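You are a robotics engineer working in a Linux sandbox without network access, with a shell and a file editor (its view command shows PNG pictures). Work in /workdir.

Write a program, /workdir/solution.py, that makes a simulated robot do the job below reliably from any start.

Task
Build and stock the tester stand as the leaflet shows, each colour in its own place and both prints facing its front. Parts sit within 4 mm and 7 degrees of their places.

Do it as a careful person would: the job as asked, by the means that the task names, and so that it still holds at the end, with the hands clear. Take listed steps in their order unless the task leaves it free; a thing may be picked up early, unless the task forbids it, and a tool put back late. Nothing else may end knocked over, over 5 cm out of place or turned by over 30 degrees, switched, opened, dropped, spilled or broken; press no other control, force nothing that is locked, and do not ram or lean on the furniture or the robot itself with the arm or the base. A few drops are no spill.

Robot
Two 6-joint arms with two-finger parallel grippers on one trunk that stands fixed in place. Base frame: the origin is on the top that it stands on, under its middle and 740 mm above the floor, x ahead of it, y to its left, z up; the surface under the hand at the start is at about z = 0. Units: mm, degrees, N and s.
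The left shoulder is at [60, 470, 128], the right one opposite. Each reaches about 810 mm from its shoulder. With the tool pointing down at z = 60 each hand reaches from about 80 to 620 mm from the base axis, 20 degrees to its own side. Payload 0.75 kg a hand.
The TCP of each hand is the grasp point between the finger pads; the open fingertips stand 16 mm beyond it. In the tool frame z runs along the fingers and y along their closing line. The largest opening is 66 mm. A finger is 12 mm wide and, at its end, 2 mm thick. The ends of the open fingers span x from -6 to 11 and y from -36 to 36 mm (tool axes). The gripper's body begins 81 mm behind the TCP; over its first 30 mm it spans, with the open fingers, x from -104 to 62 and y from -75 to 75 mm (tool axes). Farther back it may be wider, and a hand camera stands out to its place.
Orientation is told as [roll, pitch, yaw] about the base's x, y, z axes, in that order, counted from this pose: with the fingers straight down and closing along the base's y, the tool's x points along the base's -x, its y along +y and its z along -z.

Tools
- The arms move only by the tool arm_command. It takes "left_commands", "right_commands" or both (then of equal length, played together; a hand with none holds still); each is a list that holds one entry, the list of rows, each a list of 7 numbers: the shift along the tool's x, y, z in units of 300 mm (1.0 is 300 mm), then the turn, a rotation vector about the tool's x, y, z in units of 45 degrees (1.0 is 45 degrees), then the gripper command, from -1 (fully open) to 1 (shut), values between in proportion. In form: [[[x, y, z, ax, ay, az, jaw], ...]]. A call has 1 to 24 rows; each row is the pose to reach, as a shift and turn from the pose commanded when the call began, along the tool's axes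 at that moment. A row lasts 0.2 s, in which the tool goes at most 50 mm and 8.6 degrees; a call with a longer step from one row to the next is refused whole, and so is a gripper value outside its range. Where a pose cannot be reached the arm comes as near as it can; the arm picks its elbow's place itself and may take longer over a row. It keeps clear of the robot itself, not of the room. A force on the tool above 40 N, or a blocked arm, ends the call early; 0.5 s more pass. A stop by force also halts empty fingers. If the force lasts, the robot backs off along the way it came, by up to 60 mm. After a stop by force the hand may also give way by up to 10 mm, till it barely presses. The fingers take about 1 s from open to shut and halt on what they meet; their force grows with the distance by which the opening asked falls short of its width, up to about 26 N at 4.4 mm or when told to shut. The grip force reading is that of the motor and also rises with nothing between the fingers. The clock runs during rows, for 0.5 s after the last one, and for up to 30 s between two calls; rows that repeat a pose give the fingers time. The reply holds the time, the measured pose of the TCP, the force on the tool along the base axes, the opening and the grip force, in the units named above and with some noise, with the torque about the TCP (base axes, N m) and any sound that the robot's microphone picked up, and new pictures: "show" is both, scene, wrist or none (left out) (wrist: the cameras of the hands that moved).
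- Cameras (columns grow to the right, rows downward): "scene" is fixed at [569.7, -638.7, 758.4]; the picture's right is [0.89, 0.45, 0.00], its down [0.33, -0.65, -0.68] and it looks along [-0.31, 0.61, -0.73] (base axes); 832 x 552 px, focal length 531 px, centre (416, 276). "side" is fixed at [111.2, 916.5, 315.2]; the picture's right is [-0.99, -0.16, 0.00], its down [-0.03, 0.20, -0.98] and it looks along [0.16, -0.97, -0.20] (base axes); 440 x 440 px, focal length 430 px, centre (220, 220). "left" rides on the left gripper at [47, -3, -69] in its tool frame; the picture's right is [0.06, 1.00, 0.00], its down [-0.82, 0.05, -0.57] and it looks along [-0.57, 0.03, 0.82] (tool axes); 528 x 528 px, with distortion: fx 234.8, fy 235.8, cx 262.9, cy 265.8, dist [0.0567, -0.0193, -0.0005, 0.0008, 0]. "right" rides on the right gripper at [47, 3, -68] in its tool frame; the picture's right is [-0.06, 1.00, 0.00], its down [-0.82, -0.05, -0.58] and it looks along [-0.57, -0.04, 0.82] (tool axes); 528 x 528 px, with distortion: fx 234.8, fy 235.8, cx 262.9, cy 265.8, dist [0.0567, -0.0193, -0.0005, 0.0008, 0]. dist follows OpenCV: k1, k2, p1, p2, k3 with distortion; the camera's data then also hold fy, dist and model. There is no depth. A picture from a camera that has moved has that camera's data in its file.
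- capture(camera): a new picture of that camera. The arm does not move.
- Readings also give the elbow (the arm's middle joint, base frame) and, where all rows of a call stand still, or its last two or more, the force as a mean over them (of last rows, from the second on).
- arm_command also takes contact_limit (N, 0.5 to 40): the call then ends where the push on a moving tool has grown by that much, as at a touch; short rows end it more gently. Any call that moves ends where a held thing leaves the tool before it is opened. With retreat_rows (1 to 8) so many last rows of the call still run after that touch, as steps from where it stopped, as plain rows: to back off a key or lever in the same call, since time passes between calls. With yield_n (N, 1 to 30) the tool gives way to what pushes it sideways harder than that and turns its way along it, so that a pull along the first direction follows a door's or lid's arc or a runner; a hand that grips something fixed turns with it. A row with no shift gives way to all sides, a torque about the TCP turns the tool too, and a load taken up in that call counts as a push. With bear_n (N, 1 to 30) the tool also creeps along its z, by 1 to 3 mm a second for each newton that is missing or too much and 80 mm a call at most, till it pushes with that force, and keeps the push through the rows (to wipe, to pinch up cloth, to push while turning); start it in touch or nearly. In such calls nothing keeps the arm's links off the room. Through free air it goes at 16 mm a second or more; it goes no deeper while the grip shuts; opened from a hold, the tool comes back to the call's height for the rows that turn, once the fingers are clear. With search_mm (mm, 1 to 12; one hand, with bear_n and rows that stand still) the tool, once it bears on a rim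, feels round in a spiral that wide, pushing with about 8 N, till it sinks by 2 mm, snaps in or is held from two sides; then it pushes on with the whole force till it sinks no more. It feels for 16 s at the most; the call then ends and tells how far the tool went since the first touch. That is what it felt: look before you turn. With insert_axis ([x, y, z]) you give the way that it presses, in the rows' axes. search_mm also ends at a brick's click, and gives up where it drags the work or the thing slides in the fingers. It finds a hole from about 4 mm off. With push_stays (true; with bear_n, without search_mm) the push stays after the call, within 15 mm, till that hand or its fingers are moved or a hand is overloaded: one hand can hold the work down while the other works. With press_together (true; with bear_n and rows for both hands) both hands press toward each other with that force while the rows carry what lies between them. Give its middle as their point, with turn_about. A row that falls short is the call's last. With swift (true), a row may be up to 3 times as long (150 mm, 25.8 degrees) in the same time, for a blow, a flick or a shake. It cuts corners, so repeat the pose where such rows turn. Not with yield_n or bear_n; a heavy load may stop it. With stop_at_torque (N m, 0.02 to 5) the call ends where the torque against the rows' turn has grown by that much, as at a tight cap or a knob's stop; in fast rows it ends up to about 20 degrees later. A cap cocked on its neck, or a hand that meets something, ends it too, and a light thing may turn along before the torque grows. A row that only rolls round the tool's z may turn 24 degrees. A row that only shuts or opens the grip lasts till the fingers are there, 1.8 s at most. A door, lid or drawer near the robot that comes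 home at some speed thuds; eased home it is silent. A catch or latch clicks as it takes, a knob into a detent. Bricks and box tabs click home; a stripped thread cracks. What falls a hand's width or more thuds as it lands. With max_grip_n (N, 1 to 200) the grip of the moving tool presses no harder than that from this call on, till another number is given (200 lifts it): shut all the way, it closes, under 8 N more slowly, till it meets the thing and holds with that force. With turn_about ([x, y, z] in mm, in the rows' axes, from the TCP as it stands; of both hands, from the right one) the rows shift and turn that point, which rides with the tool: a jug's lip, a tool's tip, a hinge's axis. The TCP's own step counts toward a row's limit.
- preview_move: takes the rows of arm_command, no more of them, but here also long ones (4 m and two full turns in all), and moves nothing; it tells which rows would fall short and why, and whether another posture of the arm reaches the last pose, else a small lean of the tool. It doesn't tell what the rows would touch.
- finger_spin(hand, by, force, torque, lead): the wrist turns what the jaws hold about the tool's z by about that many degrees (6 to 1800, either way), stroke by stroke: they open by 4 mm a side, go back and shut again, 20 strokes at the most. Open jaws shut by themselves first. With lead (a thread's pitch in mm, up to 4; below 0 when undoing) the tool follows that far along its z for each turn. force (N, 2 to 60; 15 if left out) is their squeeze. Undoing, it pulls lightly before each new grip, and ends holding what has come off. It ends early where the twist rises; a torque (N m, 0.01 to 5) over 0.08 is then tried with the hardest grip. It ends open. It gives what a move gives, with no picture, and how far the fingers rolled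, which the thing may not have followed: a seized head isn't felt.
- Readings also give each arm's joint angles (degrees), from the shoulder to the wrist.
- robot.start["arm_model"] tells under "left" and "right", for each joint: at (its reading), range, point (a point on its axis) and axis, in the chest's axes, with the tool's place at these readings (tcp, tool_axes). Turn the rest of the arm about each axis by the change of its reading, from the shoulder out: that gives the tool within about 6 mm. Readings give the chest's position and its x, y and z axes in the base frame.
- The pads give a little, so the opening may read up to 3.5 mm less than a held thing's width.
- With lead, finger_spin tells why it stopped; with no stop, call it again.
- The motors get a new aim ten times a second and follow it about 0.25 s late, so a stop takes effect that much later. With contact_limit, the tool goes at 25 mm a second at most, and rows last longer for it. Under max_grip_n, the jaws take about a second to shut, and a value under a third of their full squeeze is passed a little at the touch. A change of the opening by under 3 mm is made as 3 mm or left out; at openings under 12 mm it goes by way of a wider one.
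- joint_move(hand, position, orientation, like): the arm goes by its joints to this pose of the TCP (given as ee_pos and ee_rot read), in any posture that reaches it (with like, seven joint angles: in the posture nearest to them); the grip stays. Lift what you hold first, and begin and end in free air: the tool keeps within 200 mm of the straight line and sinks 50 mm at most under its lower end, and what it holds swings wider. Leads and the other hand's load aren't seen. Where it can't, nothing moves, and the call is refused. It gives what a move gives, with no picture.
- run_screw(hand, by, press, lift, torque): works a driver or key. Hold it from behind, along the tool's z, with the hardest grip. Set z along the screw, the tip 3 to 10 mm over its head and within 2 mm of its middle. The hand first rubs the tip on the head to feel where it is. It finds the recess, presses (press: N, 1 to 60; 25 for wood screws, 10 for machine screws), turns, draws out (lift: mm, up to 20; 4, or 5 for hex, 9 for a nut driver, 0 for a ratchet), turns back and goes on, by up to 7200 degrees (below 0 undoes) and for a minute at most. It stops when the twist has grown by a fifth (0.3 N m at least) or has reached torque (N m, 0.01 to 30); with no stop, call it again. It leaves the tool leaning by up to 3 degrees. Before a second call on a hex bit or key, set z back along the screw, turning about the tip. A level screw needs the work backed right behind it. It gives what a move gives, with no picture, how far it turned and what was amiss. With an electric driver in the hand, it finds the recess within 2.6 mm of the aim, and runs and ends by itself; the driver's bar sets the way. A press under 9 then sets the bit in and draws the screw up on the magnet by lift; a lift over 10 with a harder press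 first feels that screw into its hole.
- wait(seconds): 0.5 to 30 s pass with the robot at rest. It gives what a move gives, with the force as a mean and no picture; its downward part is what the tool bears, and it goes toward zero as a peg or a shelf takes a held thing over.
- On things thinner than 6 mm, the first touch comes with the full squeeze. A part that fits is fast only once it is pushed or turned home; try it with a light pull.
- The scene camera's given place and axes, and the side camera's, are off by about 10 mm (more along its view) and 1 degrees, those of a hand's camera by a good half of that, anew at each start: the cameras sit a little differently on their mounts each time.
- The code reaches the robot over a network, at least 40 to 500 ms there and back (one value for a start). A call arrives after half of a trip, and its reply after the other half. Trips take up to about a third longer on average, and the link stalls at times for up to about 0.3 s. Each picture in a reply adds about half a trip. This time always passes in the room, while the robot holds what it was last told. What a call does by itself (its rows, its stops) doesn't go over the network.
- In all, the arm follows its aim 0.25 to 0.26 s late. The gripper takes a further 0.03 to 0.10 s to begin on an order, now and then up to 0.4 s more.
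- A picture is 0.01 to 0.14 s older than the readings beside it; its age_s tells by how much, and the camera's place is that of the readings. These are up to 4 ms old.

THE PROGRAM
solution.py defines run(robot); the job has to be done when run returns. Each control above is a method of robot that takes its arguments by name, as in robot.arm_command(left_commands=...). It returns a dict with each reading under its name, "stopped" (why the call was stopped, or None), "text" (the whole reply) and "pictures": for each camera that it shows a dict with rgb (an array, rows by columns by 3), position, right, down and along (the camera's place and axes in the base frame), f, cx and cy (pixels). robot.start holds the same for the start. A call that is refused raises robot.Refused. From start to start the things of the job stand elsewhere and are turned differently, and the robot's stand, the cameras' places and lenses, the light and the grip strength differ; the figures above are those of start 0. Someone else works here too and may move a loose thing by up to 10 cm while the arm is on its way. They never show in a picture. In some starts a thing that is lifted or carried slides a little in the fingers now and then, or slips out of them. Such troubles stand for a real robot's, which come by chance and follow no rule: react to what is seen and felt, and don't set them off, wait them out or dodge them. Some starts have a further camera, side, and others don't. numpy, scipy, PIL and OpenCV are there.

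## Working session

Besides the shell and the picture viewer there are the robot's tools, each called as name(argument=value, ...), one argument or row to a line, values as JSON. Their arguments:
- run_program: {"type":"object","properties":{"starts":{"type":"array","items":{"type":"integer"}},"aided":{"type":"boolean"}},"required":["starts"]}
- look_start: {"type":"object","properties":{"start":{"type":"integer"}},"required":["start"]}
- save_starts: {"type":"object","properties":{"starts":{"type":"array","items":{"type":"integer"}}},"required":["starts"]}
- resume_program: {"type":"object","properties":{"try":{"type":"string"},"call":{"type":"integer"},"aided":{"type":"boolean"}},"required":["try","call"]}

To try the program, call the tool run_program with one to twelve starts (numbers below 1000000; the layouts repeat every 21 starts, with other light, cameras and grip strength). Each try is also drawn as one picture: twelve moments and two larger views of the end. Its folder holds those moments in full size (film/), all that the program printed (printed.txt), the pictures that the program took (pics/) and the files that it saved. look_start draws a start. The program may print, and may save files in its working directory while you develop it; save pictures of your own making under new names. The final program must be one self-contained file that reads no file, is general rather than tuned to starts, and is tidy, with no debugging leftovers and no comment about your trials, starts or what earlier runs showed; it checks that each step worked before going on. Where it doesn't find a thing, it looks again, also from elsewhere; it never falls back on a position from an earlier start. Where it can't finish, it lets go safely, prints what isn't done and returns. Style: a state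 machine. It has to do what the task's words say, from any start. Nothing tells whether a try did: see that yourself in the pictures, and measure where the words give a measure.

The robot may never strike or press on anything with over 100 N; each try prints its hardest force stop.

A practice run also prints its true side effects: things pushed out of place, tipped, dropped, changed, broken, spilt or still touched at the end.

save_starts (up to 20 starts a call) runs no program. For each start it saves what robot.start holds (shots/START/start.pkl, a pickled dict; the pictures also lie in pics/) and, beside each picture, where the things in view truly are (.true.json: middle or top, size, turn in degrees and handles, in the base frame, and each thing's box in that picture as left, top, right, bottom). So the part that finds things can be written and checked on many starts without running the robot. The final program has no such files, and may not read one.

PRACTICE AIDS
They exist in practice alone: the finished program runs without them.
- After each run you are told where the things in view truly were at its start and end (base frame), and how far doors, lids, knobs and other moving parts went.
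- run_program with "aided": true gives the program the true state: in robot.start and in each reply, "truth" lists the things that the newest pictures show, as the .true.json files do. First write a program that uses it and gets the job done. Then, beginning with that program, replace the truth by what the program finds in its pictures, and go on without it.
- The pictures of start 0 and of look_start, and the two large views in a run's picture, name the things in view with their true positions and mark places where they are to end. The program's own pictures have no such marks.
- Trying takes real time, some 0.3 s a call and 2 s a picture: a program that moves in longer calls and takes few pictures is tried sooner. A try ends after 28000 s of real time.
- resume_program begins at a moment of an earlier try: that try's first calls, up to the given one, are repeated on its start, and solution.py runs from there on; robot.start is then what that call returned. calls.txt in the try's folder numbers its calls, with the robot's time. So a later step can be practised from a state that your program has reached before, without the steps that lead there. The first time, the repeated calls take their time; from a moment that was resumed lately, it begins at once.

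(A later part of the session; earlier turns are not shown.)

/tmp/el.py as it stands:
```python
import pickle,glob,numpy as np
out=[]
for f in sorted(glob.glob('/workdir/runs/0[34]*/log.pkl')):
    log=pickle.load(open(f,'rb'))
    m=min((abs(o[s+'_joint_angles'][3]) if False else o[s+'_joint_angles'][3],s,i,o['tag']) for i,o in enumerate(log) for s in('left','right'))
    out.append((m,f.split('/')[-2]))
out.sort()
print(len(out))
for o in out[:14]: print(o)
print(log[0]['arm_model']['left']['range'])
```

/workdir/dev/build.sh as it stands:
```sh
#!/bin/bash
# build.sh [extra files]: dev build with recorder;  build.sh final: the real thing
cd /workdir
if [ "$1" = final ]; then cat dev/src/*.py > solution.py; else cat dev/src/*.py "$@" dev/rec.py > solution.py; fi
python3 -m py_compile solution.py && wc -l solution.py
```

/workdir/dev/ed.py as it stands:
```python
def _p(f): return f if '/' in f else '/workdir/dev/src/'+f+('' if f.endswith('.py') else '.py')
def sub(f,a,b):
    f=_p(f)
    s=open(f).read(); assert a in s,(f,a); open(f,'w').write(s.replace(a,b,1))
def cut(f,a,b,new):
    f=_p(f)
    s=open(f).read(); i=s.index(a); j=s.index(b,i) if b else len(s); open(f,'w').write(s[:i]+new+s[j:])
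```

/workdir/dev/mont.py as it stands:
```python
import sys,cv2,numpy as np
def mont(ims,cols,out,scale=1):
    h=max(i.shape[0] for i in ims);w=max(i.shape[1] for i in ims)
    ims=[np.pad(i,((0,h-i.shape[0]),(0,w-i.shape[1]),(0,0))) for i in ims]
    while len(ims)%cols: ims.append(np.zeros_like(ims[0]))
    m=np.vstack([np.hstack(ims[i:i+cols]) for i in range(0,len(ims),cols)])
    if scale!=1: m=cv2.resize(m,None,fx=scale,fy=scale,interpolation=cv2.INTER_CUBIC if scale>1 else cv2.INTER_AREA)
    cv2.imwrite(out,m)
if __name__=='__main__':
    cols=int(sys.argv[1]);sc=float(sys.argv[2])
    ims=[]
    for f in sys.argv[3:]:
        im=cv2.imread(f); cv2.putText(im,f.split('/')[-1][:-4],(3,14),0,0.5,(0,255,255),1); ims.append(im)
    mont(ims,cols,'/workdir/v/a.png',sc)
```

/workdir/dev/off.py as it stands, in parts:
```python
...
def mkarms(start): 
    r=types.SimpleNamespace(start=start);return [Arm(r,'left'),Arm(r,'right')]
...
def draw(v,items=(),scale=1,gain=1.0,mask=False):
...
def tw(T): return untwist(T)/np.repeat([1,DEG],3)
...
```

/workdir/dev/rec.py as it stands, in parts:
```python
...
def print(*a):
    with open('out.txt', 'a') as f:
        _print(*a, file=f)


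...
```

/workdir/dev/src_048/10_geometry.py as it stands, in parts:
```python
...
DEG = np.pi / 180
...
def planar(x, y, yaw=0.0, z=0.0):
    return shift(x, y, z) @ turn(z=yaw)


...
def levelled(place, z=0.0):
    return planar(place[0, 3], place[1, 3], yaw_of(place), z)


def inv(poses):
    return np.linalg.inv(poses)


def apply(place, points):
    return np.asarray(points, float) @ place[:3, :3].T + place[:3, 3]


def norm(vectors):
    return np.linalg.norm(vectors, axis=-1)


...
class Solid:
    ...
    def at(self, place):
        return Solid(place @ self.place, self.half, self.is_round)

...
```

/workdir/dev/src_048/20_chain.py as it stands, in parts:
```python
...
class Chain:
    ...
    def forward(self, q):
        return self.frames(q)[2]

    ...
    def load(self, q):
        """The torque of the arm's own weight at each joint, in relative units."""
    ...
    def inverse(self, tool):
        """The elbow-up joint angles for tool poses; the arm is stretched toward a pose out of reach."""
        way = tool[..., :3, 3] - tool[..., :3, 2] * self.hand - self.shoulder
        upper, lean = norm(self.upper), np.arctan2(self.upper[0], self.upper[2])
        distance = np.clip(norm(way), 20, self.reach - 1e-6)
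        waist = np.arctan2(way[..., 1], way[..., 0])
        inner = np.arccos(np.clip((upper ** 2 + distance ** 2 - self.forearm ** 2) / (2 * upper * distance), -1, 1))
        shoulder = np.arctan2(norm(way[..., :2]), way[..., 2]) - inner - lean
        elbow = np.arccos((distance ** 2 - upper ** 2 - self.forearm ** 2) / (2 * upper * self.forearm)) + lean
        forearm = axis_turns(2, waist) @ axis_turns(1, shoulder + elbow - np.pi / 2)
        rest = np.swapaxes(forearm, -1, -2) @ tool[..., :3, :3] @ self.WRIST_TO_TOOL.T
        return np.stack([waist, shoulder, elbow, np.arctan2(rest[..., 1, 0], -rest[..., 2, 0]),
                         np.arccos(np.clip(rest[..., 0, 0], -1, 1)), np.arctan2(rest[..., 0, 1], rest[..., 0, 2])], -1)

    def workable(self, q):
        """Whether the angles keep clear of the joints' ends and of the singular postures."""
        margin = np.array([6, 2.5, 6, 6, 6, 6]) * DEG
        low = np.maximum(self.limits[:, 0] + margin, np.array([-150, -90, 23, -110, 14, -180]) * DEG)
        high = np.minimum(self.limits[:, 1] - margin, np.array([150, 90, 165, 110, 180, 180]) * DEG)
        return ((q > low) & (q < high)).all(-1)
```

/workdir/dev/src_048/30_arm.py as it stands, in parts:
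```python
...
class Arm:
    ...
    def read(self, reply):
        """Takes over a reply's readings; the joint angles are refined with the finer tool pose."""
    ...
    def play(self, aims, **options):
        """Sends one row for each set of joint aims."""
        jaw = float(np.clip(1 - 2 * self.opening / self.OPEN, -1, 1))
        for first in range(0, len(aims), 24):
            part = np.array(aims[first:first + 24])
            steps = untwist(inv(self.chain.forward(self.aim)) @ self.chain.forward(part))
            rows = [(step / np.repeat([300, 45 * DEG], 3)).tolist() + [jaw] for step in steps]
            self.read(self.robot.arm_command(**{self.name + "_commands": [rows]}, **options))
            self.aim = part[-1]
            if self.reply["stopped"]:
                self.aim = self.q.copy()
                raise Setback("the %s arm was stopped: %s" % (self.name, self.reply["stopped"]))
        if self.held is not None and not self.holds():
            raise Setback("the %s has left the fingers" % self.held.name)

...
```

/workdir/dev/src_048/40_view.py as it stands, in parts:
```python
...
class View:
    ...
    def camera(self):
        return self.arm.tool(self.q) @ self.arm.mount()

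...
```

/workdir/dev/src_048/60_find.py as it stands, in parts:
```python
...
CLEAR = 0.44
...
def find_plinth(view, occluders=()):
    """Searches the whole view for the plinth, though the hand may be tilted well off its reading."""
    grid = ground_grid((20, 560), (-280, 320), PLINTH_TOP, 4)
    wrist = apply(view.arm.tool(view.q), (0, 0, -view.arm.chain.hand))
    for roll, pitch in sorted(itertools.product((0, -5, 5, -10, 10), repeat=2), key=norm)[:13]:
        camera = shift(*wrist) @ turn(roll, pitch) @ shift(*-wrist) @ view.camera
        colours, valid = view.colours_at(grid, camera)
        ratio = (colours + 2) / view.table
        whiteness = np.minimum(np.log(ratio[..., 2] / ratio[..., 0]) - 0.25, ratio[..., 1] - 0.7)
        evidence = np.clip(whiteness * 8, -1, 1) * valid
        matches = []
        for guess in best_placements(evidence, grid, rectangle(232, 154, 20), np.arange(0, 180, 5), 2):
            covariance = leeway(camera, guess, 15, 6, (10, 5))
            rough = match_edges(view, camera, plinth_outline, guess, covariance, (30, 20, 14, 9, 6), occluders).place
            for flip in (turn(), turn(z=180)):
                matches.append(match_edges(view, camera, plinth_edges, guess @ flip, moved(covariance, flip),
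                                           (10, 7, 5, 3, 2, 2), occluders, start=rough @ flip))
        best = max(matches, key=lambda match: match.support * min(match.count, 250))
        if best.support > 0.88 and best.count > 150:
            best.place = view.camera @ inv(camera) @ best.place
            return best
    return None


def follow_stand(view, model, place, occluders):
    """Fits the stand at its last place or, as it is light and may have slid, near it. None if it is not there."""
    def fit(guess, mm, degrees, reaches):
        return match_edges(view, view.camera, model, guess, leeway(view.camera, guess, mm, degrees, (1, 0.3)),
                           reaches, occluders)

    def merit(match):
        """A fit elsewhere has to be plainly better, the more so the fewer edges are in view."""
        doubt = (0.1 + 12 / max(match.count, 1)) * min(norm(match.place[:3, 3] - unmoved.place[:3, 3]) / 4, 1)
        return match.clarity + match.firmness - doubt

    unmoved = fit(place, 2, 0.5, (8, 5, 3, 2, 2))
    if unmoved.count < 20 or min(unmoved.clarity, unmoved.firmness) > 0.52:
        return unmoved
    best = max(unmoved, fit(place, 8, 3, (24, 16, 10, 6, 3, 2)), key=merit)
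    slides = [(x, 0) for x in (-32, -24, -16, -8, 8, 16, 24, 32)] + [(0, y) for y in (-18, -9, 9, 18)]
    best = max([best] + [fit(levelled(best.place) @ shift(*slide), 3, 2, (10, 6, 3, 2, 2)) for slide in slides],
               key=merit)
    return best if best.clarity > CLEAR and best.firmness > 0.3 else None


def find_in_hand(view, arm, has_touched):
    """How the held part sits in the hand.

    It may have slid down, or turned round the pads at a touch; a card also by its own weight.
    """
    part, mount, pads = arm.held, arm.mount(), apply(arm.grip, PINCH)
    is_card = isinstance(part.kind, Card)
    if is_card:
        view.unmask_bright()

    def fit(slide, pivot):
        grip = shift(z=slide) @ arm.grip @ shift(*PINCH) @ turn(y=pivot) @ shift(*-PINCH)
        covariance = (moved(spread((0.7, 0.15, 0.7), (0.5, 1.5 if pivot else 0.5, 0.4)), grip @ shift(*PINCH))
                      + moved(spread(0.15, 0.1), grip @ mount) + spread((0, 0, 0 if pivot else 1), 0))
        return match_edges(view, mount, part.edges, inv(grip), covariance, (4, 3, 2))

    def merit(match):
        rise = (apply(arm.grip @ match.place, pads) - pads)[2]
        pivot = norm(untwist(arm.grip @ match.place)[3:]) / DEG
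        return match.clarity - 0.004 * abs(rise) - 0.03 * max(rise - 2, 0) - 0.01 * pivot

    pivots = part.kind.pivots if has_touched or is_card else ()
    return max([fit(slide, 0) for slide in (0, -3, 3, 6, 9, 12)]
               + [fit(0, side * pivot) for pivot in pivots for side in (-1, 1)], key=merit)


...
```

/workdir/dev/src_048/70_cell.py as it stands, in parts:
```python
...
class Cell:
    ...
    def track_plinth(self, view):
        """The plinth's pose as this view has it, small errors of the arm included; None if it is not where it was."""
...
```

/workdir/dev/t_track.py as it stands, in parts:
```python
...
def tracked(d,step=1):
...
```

```bash
cd /workdir; cat dev/t_track.py; cat dev/t_track3.py; sed -i "s/_joint_angles/_joint angles/g; s/glob.glob('\/workdir\/runs\/0\[34\]\*\/log.pkl')/glob.glob('\/workdir\/runs\/0[34]*\/log.pkl')/; s/for s in('left','right'))/for s in('left','right') if s+'_joint angles' in o)/" /tmp/el.py; python3 /tmp/el.py; nproc
```

```text
exec(open('/workdir/dev/off.py').read())
def tracked(d,step=1):
    c,log,notes=cell_of(d);P={p.name:p for p in c.parts};last=None;k=0
    for n in notes:
        if n['kind']=='map':
            for p in c.parts:
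                if p.socket is None: p.place=n['places'][p.name]
        if n['kind']=='over':
            a=c.arms[n['arm']=='right'];a.read(log[n['at']]);p=P[n['name']];p.socket=None;p.place=a.tool()@inv(n['grip'])
        if n['kind']=='sink': P[n['name']].place=n['goal']
        if n['kind']=='seated' and last is not None:
            p=P[n['name']];p.socket=inv(last)@n['guess'];p.place=n['guess']
        if n['kind']=='plinth':
            last=n['fit'];k+=1
            if k%step==0:
                a=c.arms[n['arm']=='right'];v=mkview(log[n['view']],a);c.move_plinth(n['guess'])
                yield c,v,n,log[n['view']]['tag']
if __name__=='__main__' and len(sys.argv)>2:
    r=np.random.default_rng(0);out=[]
    _me=match_edges;M=[]
    def match_edges(*a,**k): m=_me(*a,**k);M.append(m);return m
    for d in sys.argv[2:]:
        for c,v,n,tag in tracked(d,2):
            for off in [(5,0,0),(9,0,0),(15,0,0),(31,0,0),(0,9,0),(0,18,0),(6,6,3),(60,0,0)]:
                o=np.array(off)*r.choice([-1,1],3);c.move_plinth(n['guess']@planar(*o));M.clear();t0=time.process_time()
                res=c.track_plinth(v);dt=time.process_time()-t0
                seat=apply(inv(n['fit']),v.camera[:3,3])*[1,1,0];seat=np.clip(seat,(-100,-60,0),(100,60,0))+(0,0,20)
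                m=[m for m in M if m.place is res];m=m[0] if m else M[-1]
                err=np.inf if res is None else norm(apply(res,seat)-apply(n['fit'],seat))
                out.append((d[5:],n['view'],tag,off,err,m.firmness,m.count,m.clarity,n['count'],dt,len(M)))
    pickle.dump(out,open(sys.argv[1],'wb'))
exec(open('/workdir/dev/t_track.py').read().split("if __name__")[0])
_me=match_edges;M=[]
def match_edges(*a,**k): m=_me(*a,**k);M.append(m);return m
N=S=0
for d in sys.argv[1:]:
    for c,v,n,tag in tracked(d):
        M.clear();res=c.track_plinth(v);N+=1;S+=len(M)>1;u=M[0]
        if len(M)>1:
            far=[m for m in M if norm(m.place[:3,3]-u.place[:3,3])>4];b=max(far,key=lambda m:m.clarity+m.firmness-12/max(m.count,1))
            gain=b.clarity+b.firmness-u.clarity-u.firmness-0.1-12/max(b.count,1)
            if res is None or norm(res[:3,3]-u.place[:3,3])>2 or gain>-0.12 or u.firmness<0.42:
                print(d[5:],n['view'],tag,'NONE' if res is None else tw(inv(u.place)@res)[[0,1,5]],'unmoved %.2f %.2f %d'%(u.firmness,u.clarity,u.count),'far %.2f %.2f %d gain %.2f'%(b.firmness,b.clarity,b.count,gain),flush=True)
print(N,S)
120
((2.0, 'left', 126, 'verify first side panel'), '048_start220')
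((12.4, 'right', 202, 'align pink lipstick'), '033_start127')
((12.6, 'left', 0, None), '040_start173')
((12.6, 'left', 487, 'release front strip'), '039_start171')
((13.2, 'left', 3, 'calibrate'), '042_start194')
((13.3, 'right', 325, 'recover brown lipstick'), '037_start145')
((13.6, 'right', 212, 'carry orange lipstick'), '038_start148')
((13.9, 'right', 225, 'align orange lipstick'), '032_start127')
((14.3, 'right', 184, 'align pink lipstick'), '033_start106')
((15.0, 'right', 294, 'align brown lipstick'), '047_start208')
((15.3, 'right', 283, 'align purple lipstick'), '039_start169')
((15.6, 'left', 287, 'recover orange lipstick'), '035_start147')
((15.7, 'right', 312, 'carry brown lipstick'), '039_start166')
((16.1, 'right', 150, 'release lipstick deck'), '032_start126')
[[-175.0, 175.0], [-104.0, 70.0], [0.0, 0.0], [2.0, 178.0], [-175.0, 175.0], [-105.0, 126.0], [-175.0, 175.0]]
2
```

```bash
cd /workdir; cat > /tmp/v229.py <<'E'
exec(open('/workdir/dev/t_track.py').read().split("if __name__")[0])
_me=match_edges;M=[]
def match_edges(*a,**k): m=_me(*a,**k);M.append(m);return m
ims=[];k=0
for c,v,n,tag in tracked('/workdir/runs/048_start229'):
    M.clear();res=c.track_plinth(v);u=M[0]
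    print(n['view'],tag[:14],'%.2f %.2f %d'%(u.firmness,u.clarity,u.count),res is None,end=' | ')
    if res is None:
        k+=1
        if k in(1,6): ims+= [draw(v,[],1.3),draw(v,[(c.stand_edges,u.place)],1.3)]
cv2.imwrite('/workdir/v/a.png',np.vstack([np.hstack(ims[:2]),np.hstack(ims[2:4])]))
E
python3 /tmp/v229.py
```

```text
78 align first si 0.69 0.73 171 False | 81 align first si 0.67 0.70 164 False | 96 verify first s 0.79 0.80 118 False | 107 align second s 0.70 0.72 177 False | 110 align second s 0.68 0.70 157 False | 119 verify second  0.80 0.82 288 False | 131 align lipstick 0.68 0.82 140 False | 136 align lipstick 0.66 0.82 149 False | 146 verify lipstic 0.73 0.78 90 False | 156 align beige li 0.63 0.74 447 False | 159 align beige li 0.68 0.75 389 False | 173 verify beige l 0.69 0.72 341 False | 188 align pink lip 0.54 0.78 340 False | 191 align pink lip 0.53 0.76 320 False | 211 verify pink li 0.58 0.59 254 False | 223 align orange l 0.56 0.78 368 False | 226 align orange l 0.52 0.75 351 False | 238 verify orange  0.55 0.61 277 False | 249 align red lips 0.53 0.75 360 False | 252 align red lips 0.49 0.74 338 False | 271 verify red lip 0.63 0.64 272 False | 284 align purple l 0.68 0.76 335 False | 287 align purple l 0.62 0.73 315 False | 310 verify purple  0.57 0.60 232 False | 313 verify purple  0.71 0.74 290 False | 325 align brown li 0.75 0.77 136 False | 329 align brown li 0.72 0.77 148 False | 352 verify brown l 0.76 0.77 176 False | 363 align green ba 0.62 0.65 173 False | 368 align green ba 0.62 0.64 162 False | 377 verify green b 0.75 0.77 235 False | 388 align yellow b 0.65 0.68 258 False | 394 align yellow b 0.60 0.62 224 False | 401 verify yellow  0.60 0.60 244 False | 441 align blue bal 0.54 0.56 208 False | 444 align blue bal 0.50 0.53 197 False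 | 456 verify blue ba 0.60 0.65 327 False | 468 align header c 0.52 0.65 258 False | 471 align header c 0.56 0.65 266 False | 484 verify header  0.50 0.52 174 False | 497 align front st 0.43 0.48 130 False | 509 align front st 0.44 0.47 128 False | 521 align front st 0.39 0.46 131 False | 535 align front st 0.49 0.49 118 False | 547 align front st 0.45 0.49 126 False | 560 align front st 0.43 0.48 132 False | 577 verify front s 0.49 0.52 297 False | 579 inspect 0.46 0.50 328 False | 581 inspect 0.43 0.47 352 False | 584 inspect 0.55 0.56 392 False | 579 inspect 0.46 0.49 324 False | 581 inspect 0.43 0.47 348 False | 587 inspect 0.48 0.52 395 False | 579 inspect 0.46 0.49 324 False | 581 inspect 0.43 0.47 347 False | 589 inspect 0.51 0.57 306 False | 579 inspect 0.27 0.40 322 True | 579 inspect 0.27 0.40 322 True | 579 inspect 0.28 0.40 323 True | 579 inspect 0.27 0.40 323 True | 579 inspect 0.28 0.40 324 True | 579 inspect 0.28 0.40 324 True | 579 inspect 0.28 0.40 330 True | 581 inspect 0.26 0.36 352 True | 592 inspect 0.42 0.48 383 False | 579 inspect 0.28 0.42 328 True | 579 inspect 0.29 0.41 326 True | 579 inspect 0.28 0.42 327 True | 579 inspect 0.29 0.42 327 True | 
```

View /workdir/v/a.png

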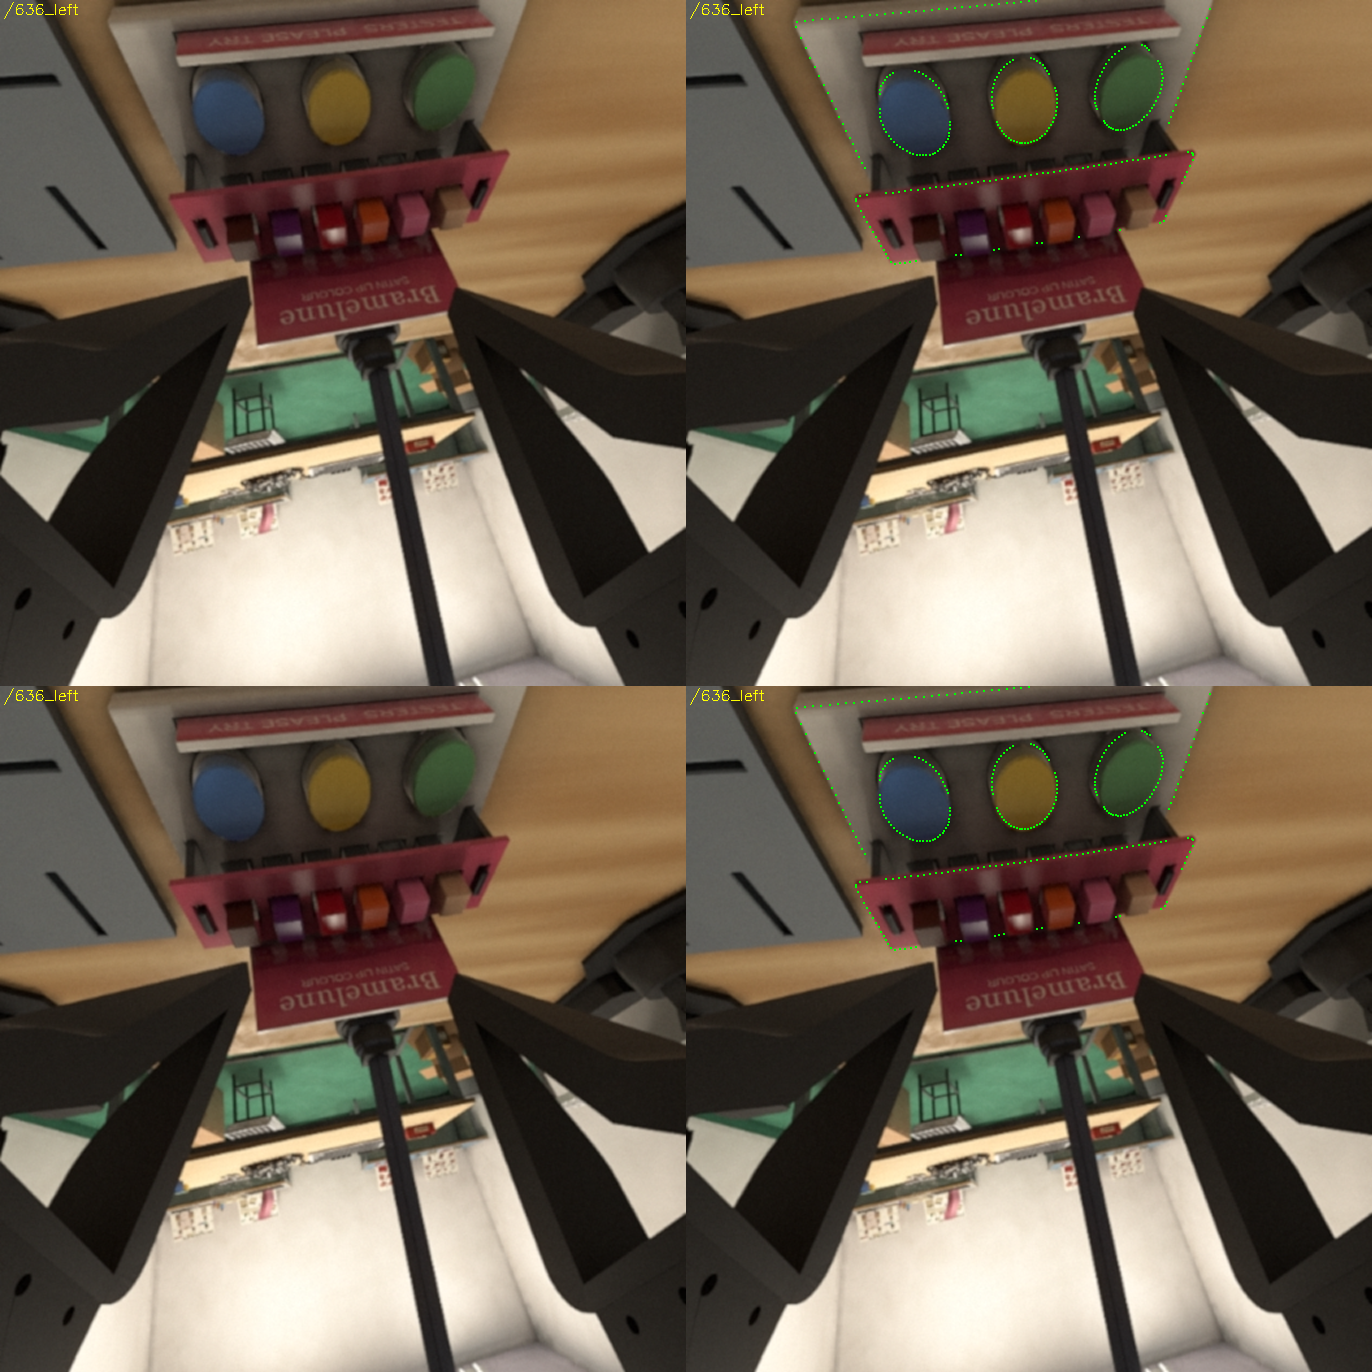

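```bash
cd /workdir; cat > dev/t_track4.py <<'E'
exec(open('/workdir/dev/t_track.py').read().split("if __name__")[0])
src=open('/workdir/dev/src/60_find.py').read()
f=src[src.index('def follow_stand'):src.index('def find_in_hand')].replace('return best if best.clarity > CLEAR and best.firmness > 0.3 else None','return best')
exec(f)
r=np.random.default_rng(int(sys.argv[1][-5]));out=[]
for d in sys.argv[2:]:
    for c,v,n,tag in tracked(d,2):
        occ=[s.at(p.place) for p in c.parts if p.socket is None and p.place is not None for s in p.kind.blinds]
        if n['clarity']<0.4: continue
        a=r.uniform(0,2*np.pi);m_=r.uniform(20,100);off=(m_*np.cos(a),m_*np.sin(a),r.choice([0,0,1])*r.uniform(-25,25))
        g=levelled(n['fit'])@planar(*off)
        m=follow_stand(v,c.stand_edges,g,occ)
        seat=apply(inv(n['fit']),v.camera[:3,3])*[1,1,0];seat=np.clip(seat,(-100,-60,0),(100,60,0))+(0,0,20)
        out.append((d[5:],n['view'],tag,off,norm(apply(m.place,seat)-apply(n['fit'],seat)),m.firmness,m.clarity,m.count,norm(m.place[:3,3]-g[:3,3])))
pickle.dump(out,open(sys.argv[1],'wb'))
E
export OMP_NUM_THREADS=1 OPENBLAS_NUM_THREADS=1
(timeout 560 python3 dev/t_track4.py /tmp/n1.pkl runs/048_start22[0-9] &  timeout 560 python3 dev/t_track4.py /tmp/n2.pkl runs/047_start21[0-9] ; wait)
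python3 - <<'E'
import pickle,numpy as np
o=pickle.load(open('/tmp/n1.pkl','rb'))+pickle.load(open('/tmp/n2.pkl','rb'))
bad=[x for x in o if x[4]>5];print(len(o),len(bad))
for x in sorted(bad,key=lambda x:-min(x[6],x[5]+0.14))[:25]: print(x[0],x[1],x[2][:16],np.round(x[3]),'err %.0f firm %.2f clar %.2f n %d jump %.0f'%x[4:])
E
grep -h "^ plinth" runs/04[78]_*/out.txt | grep -v LOST | awk '{print $(NF-1), $(NF-2)}' | sort -n | head -40 | tr '\n' ';'
```

```text
587 514
047_start218 172 align lipstick d [ 26. -13.  -0.] err 12 firm 0.51 clar 0.69 n 72 jump 26
048_start221 103 align second sid [ 2. 41. -0.] err 15 firm 0.58 clar 0.63 n 142 jump 26
047_start211 287 align purple lip [87. 25.  0.] err 101 firm 0.36 clar 0.62 n 342 jump 28
047_start216 355 verify brown lip [-26. -27.  -0.] err 18 firm 0.34 clar 0.60 n 305 jump 28
048_start221 224 align orange lip [28. 23. -0.] err 31 firm 0.33 clar 0.76 n 288 jump 23
048_start220 175 align second sid [-45. -11.   0.] err 38 firm 0.33 clar 0.46 n 236 jump 13
048_start227 176 verify beige lip [ 76. -14.  -0.] err 62 firm 0.31 clar 0.63 n 115 jump 19
047_start213 122 verify second si [-27.  29.  -1.] err 14 firm 0.30 clar 0.64 n 314 jump 32
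048_start222 121 verify second si [33. 10. -0.] err 16 firm 0.41 clar 0.44 n 129 jump 29
047_start219 269 align red lipsti [-28. -13.   0.] err 30 firm 0.29 clar 0.73 n 265 jump 13
048_start220 350 align red lipsti [66. 27.  0.] err 59 firm 0.28 clar 0.45 n 261 jump 28
047_start210 196 verify beige lip [-27.  22.  -8.] err 31 firm 0.28 clar 0.60 n 279 jump 21
047_start217 124 verify second si [-26. -17.   0.] err 30 firm 0.27 clar 0.70 n 274 jump 17
047_start216 311 align purple lip [31. 23. -0.] err 32 firm 0.27 clar 0.61 n 305 jump 22
048_start225 169 align lipstick d [ 97. -21.  -0.] err 93 firm 0.27 clar 0.77 n 92 jump 21
048_start220 85 align first side [-96.  -7.   0.] err 99 firm 0.27 clar 0.51 n 89 jump 7
048_start224 198 align pink lipst [-62. -23.   0.] err 63 firm 0.27 clar 0.72 n 326 jump 23
047_start215 105 align first side [16. 64. -0.] err 76 firm 0.38 clar 0.40 n 210 jump 20
047_start218 89 align first side [ 65. -50.  -0.] err 70 firm 0.40 clar 0.40 n 120 jump 22
048_start223 439 align header car [-50.   7.  -0.] err 68 firm 0.26 clar 0.53 n 187 jump 19
047_start214 351 verify green bal [-14. -23.  -0.] err 5 firm 0.26 clar 0.67 n 341 jump 24
047_start217 268 align purple lip [ 60. -22.  -0.] err 63 firm 0.25 clar 0.62 n 293 jump 22
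047_start210 212 align pink lipst [-91.  -6.  -9.] err 63 firm 0.24 clar 0.65 n 298 jump 29
048_start229 325 align brown lips [92. -8.  0.] err 69 firm 0.24 clar 0.50 n 255 jump 25
048_start225 126 verify first sid [-18. -43.   0.] err 42 firm 0.29 clar 0.38 n 224 jump 6
0.00 0.00;0.00 0.00;0.44 0.31;0.44 0.37;0.44 0.37;0.44 0.37;0.44 0.38;0.45 0.36;0.45 0.37;0.45 0.37;0.45 0.37;0.45 0.38;0.45 0.38;0.45 0.39;0.45 0.39;0.46 0.32;0.46 0.37;0.46 0.45;0.47 0.43;0.50 0.34;0.50 0.46;0.50 0.47;0.51 0.41;0.51 0.46;0.52 0.47;0.52 0.48;0.52 0.50;0.53 0.46;0.53 0.48;0.53 0.52;0.53 0.52;0.53 0.53;0.54 0.46;0.54 0.50;0.54 0.53;0.54 0.54;0.54 0.54;0.55 0.45;0.55 0.52;0.55 0.54;
```

```bash
cd /workdir; python3 - <<'E'
import pickle,numpy as np
o=pickle.load(open('/tmp/n1.pkl','rb'))+pickle.load(open('/tmp/n2.pkl','rb'))
bad=[x for x in o if x[4]>5 and x[8]<6];print(len(bad))
for x in sorted(bad,key=lambda x:-min(x[6],x[5]+0.14))[:12]: print(x[0],x[1],x[2][:16],np.round(x[3]),'err %.0f firm %.2f clar %.2f n %d jump %.0f'%x[4:])
good=[x for x in o if x[4]<=5];print(len(good))
print([('%.2f %.2f'%(x[5],x[6])) for x in sorted(good,key=lambda x:x[5])[:14]])
E
grep -n "def seat_match" -A22 dev/src/80_transfer.py dev/src/6*.py | cut -c1-150 | sed 's/^dev.src.//'; grep -n "track_plinth\|follow_stand" dev/src/*.py
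```

```text
329
048_start225 126 verify first sid [-18. -43.   0.] err 42 firm 0.29 clar 0.38 n 224 jump 6
047_start219 85 align first side [-1. 51. -0.] err 48 firm 0.21 clar 0.37 n 115 jump 3
048_start227 135 align lipstick d [-58. -55.   0.] err 80 firm 0.19 clar 0.35 n 104 jump 1
047_start216 167 verify lipstick  [-28. -57.  -0.] err 60 firm 0.18 clar 0.45 n 104 jump 4
048_start224 409 align yellow bal [ 30. -86.   0.] err 88 firm 0.17 clar 0.30 n 140 jump 3
048_start225 246 verify pink lips [ 67. -44.  -0.] err 76 firm 0.15 clar 0.32 n 110 jump 6
047_start219 522 inspect [-90.  -3.  -0.] err 94 firm 0.11 clar 0.26 n 425 jump 6
047_start213 358 align green balm [25. 81.  0.] err 81 firm 0.19 clar 0.25 n 96 jump 5
047_start217 87 align first side [ 40. -39.   0.] err 56 firm 0.19 clar 0.25 n 147 jump 2
047_start212 132 align lipstick d [-81. -57.   0.] err 100 firm 0.24 clar 0.25 n 47 jump 1
048_start228 488 align front stri [-38.  81.  -0.] err 86 firm 0.12 clar 0.25 n 203 jump 4
047_start219 119 verify second si [21. 43.  0.] err 47 firm 0.18 clar 0.24 n 314 jump 2
73
['0.16 0.15', '0.27 0.52', '0.28 0.47', '0.42 0.64', '0.47 0.54', '0.50 0.68', '0.51 0.57', '0.51 0.58', '0.51 0.58', '0.52 0.61', '0.53 0.60', '0.53 0.60', '0.53 0.61', '0.54 0.80']
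80_transfer.py:266:def seat_match(cell, view, part, socket):
80_transfer.py-267-    """The part's pose in the socket's frame as the view shows it; None if it does not show it clearly."""
80_transfer.py-268-    plinth = cell.track_plinth(view)
80_transfer.py-269-    if plinth is None or not part.kind.is_telling(apply(inv(plinth @ socket), view.camera[:3, 3])):
80_transfer.py-270-        return None
80_transfer.py-271-    occluders = cell.occluders((part,), with_plinth=False) + [PLINTH_BLOCK.at(plinth @ shift(z=-3))]
80_transfer.py-272-    match = find_seated(view, part, plinth @ socket, occluders)
80_transfer.py-273-    if match.clarity < CLEAR or match.count < 16:
80_transfer.py-274-        return None
80_transfer.py-275-    if part.kind is LIPSTICK and not shows_cap(view, part, match.place, occluders):
80_transfer.py-276-        return None
80_transfer.py-277-    match.place = inv(plinth @ socket) @ match.place
80_transfer.py-278-    return match
80_transfer.py-279-
80_transfer.py-280-
80_transfer.py-281-def sits_right(match):
80_transfer.py-282-    miss = np.full(6, np.inf) if match is None else untwist(match.place)
80_transfer.py-283-    return norm(miss[:2]) < 3.5 and abs(miss[2]) < 3.2 and norm(miss[3:]) < 5.5 * DEG
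dev/src/60_find.py:61:def follow_stand(view, model, place, occluders):
dev/src/70_cell.py:186:    def track_plinth(self, view):
dev/src/70_cell.py:190:        match = follow_stand(view, self.stand_edges, self.plinth, occluders)
dev/src/80_transfer.py:268:    plinth = cell.track_plinth(view)
dev/src/90_job.py:302:                plinth = cell.track_plinth(view)
```

```bash
cd /workdir; python3 - <<'E'
exec(open('dev/ed.py').read())
sub('60_find','''    return best if best.clarity > CLEAR and best.firmness > 0.3 else None
''','''    needed = np.interp(norm(best.place[:3, 3] - place[:3, 3]), (4, 20), (0.24, 0.38))
    return best if min(best.clarity - 0.12, best.firmness) > needed else None
''')
sub('20_chain','''        """The elbow-up joint angles for tool poses; the arm is stretched toward a pose out of reach."""''',
'''        """The elbow-up joint angles for tool poses; the arm is all but stretched toward a pose out of reach."""''')
sub('20_chain','self.reach - 1e-6)','self.reach - 1.0)')
sub('20_chain','''    def workable(self, q):''','''    def kept_bent(self, q):
        """The angles, with the hand drawn in by a trifle where the elbow is so straight that it might tip over."""
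        return np.where(q[..., 2:3] < 18 * DEG, self.inverse(self.forward(q)), q)

    def workable(self, q):''')
sub('30_arm','part = np.array(aims[first:first + 24])','part = self.chain.kept_bent(np.array(aims[first:first + 24]))')
E
cat > /tmp/t.py <<'E'
exec(open('/workdir/dev/off.py').read())
log=load('/workdir/runs/048_start220');L,R=mkarms(log[0])
for a in (L,R):
  ch=a.chain;print(ch.reach,np.arctan2(ch.upper[0],ch.upper[2])/DEG)
  for e in (2,8,12,15,17.9,18.1,23):
    q=np.array([-63,62,e,4,100,-170])*DEG;k=ch.kept_bent(q[None])[0];print(e,(k/DEG).round(2),tw(inv(ch.forward(q))@ch.forward(k)))
E
python3 /tmp/t.py
```

```text
605.8771621820383 11.227840625016928
2 [ -63.     52.86   20.46    3.94   90.7  -170.65] [ 0. -0.  0. -0. -0. -0.]
8 [ -63.     57.14   17.81    3.95   95.06 -170.35] [-0.74  0.13  0.11 -0.   -0.   -0.  ]
12 [ -63.     59.12   17.81    3.97   97.07 -170.21] [-0.96  0.17  0.18  0.   -0.    0.  ]
15 [ -63.     60.61   17.81    3.98   98.58 -170.1 ] [-0.65  0.12  0.14 -0.   -0.   -0.  ]
17.9 [ -63.    62.    17.9    4.   100.  -170. ] [ 0.  0.  0. -0. -0.  0.]
18.1 [ -63.    62.    18.1    4.   100.  -170. ] [ 0. -0. -0.  0.  0.  0.]
23 [ -63.   62.   23.    4.  100. -170.] [ 0. -0.  0. -0.  0. -0.]
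605.9142213957068 11.228632425540614
2 [ -63.     52.86   20.46    3.94   90.7  -170.65] [ 0.  0.  0. -0. -0.  0.]
8 [ -63.     57.14   17.81    3.95   95.06 -170.35] [-0.74  0.13  0.11 -0.   -0.    0.  ]
12 [ -63.     59.12   17.81    3.97   97.07 -170.21] [-0.96  0.17  0.18  0.   -0.   -0.  ]
15 [ -63.     60.61   17.81    3.98   98.58 -170.1 ] [-0.65  0.12  0.14 -0.    0.    0.  ]
17.9 [ -63.    62.    17.9    4.   100.  -170. ] [-0. -0. -0. -0. -0.  0.]
18.1 [ -63.    62.    18.1    4.   100.  -170. ] [0. 0. 0. 0. 0. 0.]
23 [ -63.   62.   23.    4.  100. -170.] [ 0. -0.  0. -0.  0. -0.]
```

```bash
cd /workdir; cp -r dev/src dev/src_049; dev/build.sh final; awk 'length>120' solution.py | wc -l; grep -n "^\s*#" solution.py | grep -v -- "-----" | cut -c1-170; head -40 solution.py; python3 -m pyflakes solution.py 2>&1 | head
```

```text
2705 solution.py
0
262:    # By how much an aim has to lead each joint: against its load, and against its friction, which grows with the load.
266:    # The calibration: joint offsets, joint sag under load, the camera's mount and the arm's stand.
468:# One finger in the tool frame, its y counted from the pad: the corners of its blade and of its root.
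552:# An edge sample is a row: point, tangent, the way into the surface, colour contrast, weight.
876:# Plinth frame: origin under its middle, x along the lipstick row, -y toward its front.
877:# Every part has its origin in the middle of its underside and the plinth's axes when it is in its place.
893:# Rack frame: origin under its middle, x from the side panels toward the header card.
900:# Leaflet frame: origin at the middle of its foot, x away from the reader.
975:    # How deep the part sinks into its place.
977:    # How far above its place it may seem to stop, by the arm's readings, and still be let go.
979:    # How near to the middle of its opening it is brought, along its x, y and z.
981:    # By how much it may have pivoted between the pads when it has met something.
983:    # Where it is held for a look at its opening, if it hides that from the camera when it is right above it.
1113:        # Seen from its side, the jar shows as well as the lid.
1137:            # Where the foot of a tall card is shows only to a camera beyond one of its ends.
1161:            # Its back may lie in shadow.
1166:            # Seen edge-on, only its ends tell where the card is within its own plane.
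1774:# Until the parts and the leaflet have been found, the arms keep clear of all the room where they might be.
2079:    # A lipstick or a pot that lies is better stood up first: the hand that has picked it up sees little of the stand.
2095:    # A pot's glossy lid stands out but faintly against the fingers.
2274:# Where a part is aimed, from the middle of its opening, in each further attempt to put it in.
2370:        # The beige lipstick looks much like the table, so it is looked for when the others no longer mislead.
2473:        # A part that lies, or is seen from low down, may mirror its surroundings and then shows other contrasts.
2493:        # The pads centre the part between them, but do not shift it along their faces.
2664:            # It has dropped out a moment before the arm could stop, so a little way back toward where it came from.
"""Builds and stocks the tester stand as its leaflet shows.

The arms first learn their true poses from views of the plinth. Then the hand cameras read the leaflet and find the
parts, by fitting edge models to their pictures. Each part is taken, aimed, put in and checked in the leaflet's order.
`Job`, at the end of this file, is the state machine. Lengths are in mm; a pose is a 4 x 4 matrix.
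"""

import enum
import functools
import itertools

import cv2
import numpy as np
from scipy.ndimage import gaussian_filter, map_coordinates
from scipy.optimize import least_squares, linear_sum_assignment
from scipy.spatial.transform import Rotation

DEG = np.pi / 180
UP = np.array([0.0, 0.0, 1.0])
TOOL_DOWN = np.diag([-1.0, 1.0, -1.0])


class Setback(Exception):
    """A step did not work out; the state machine decides how to go on."""


# ---------------------------------------------------------------- geometry

def pose(rotation=None, position=(0, 0, 0)):
    result = np.eye(4)
    if rotation is not None:
        result[:3, :3] = rotation
    result[:3, 3] = position
    return result


def shift(x=0.0, y=0.0, z=0.0):
    return pose(None, (x, y, z))


python3.13: No module named pyflakes
```

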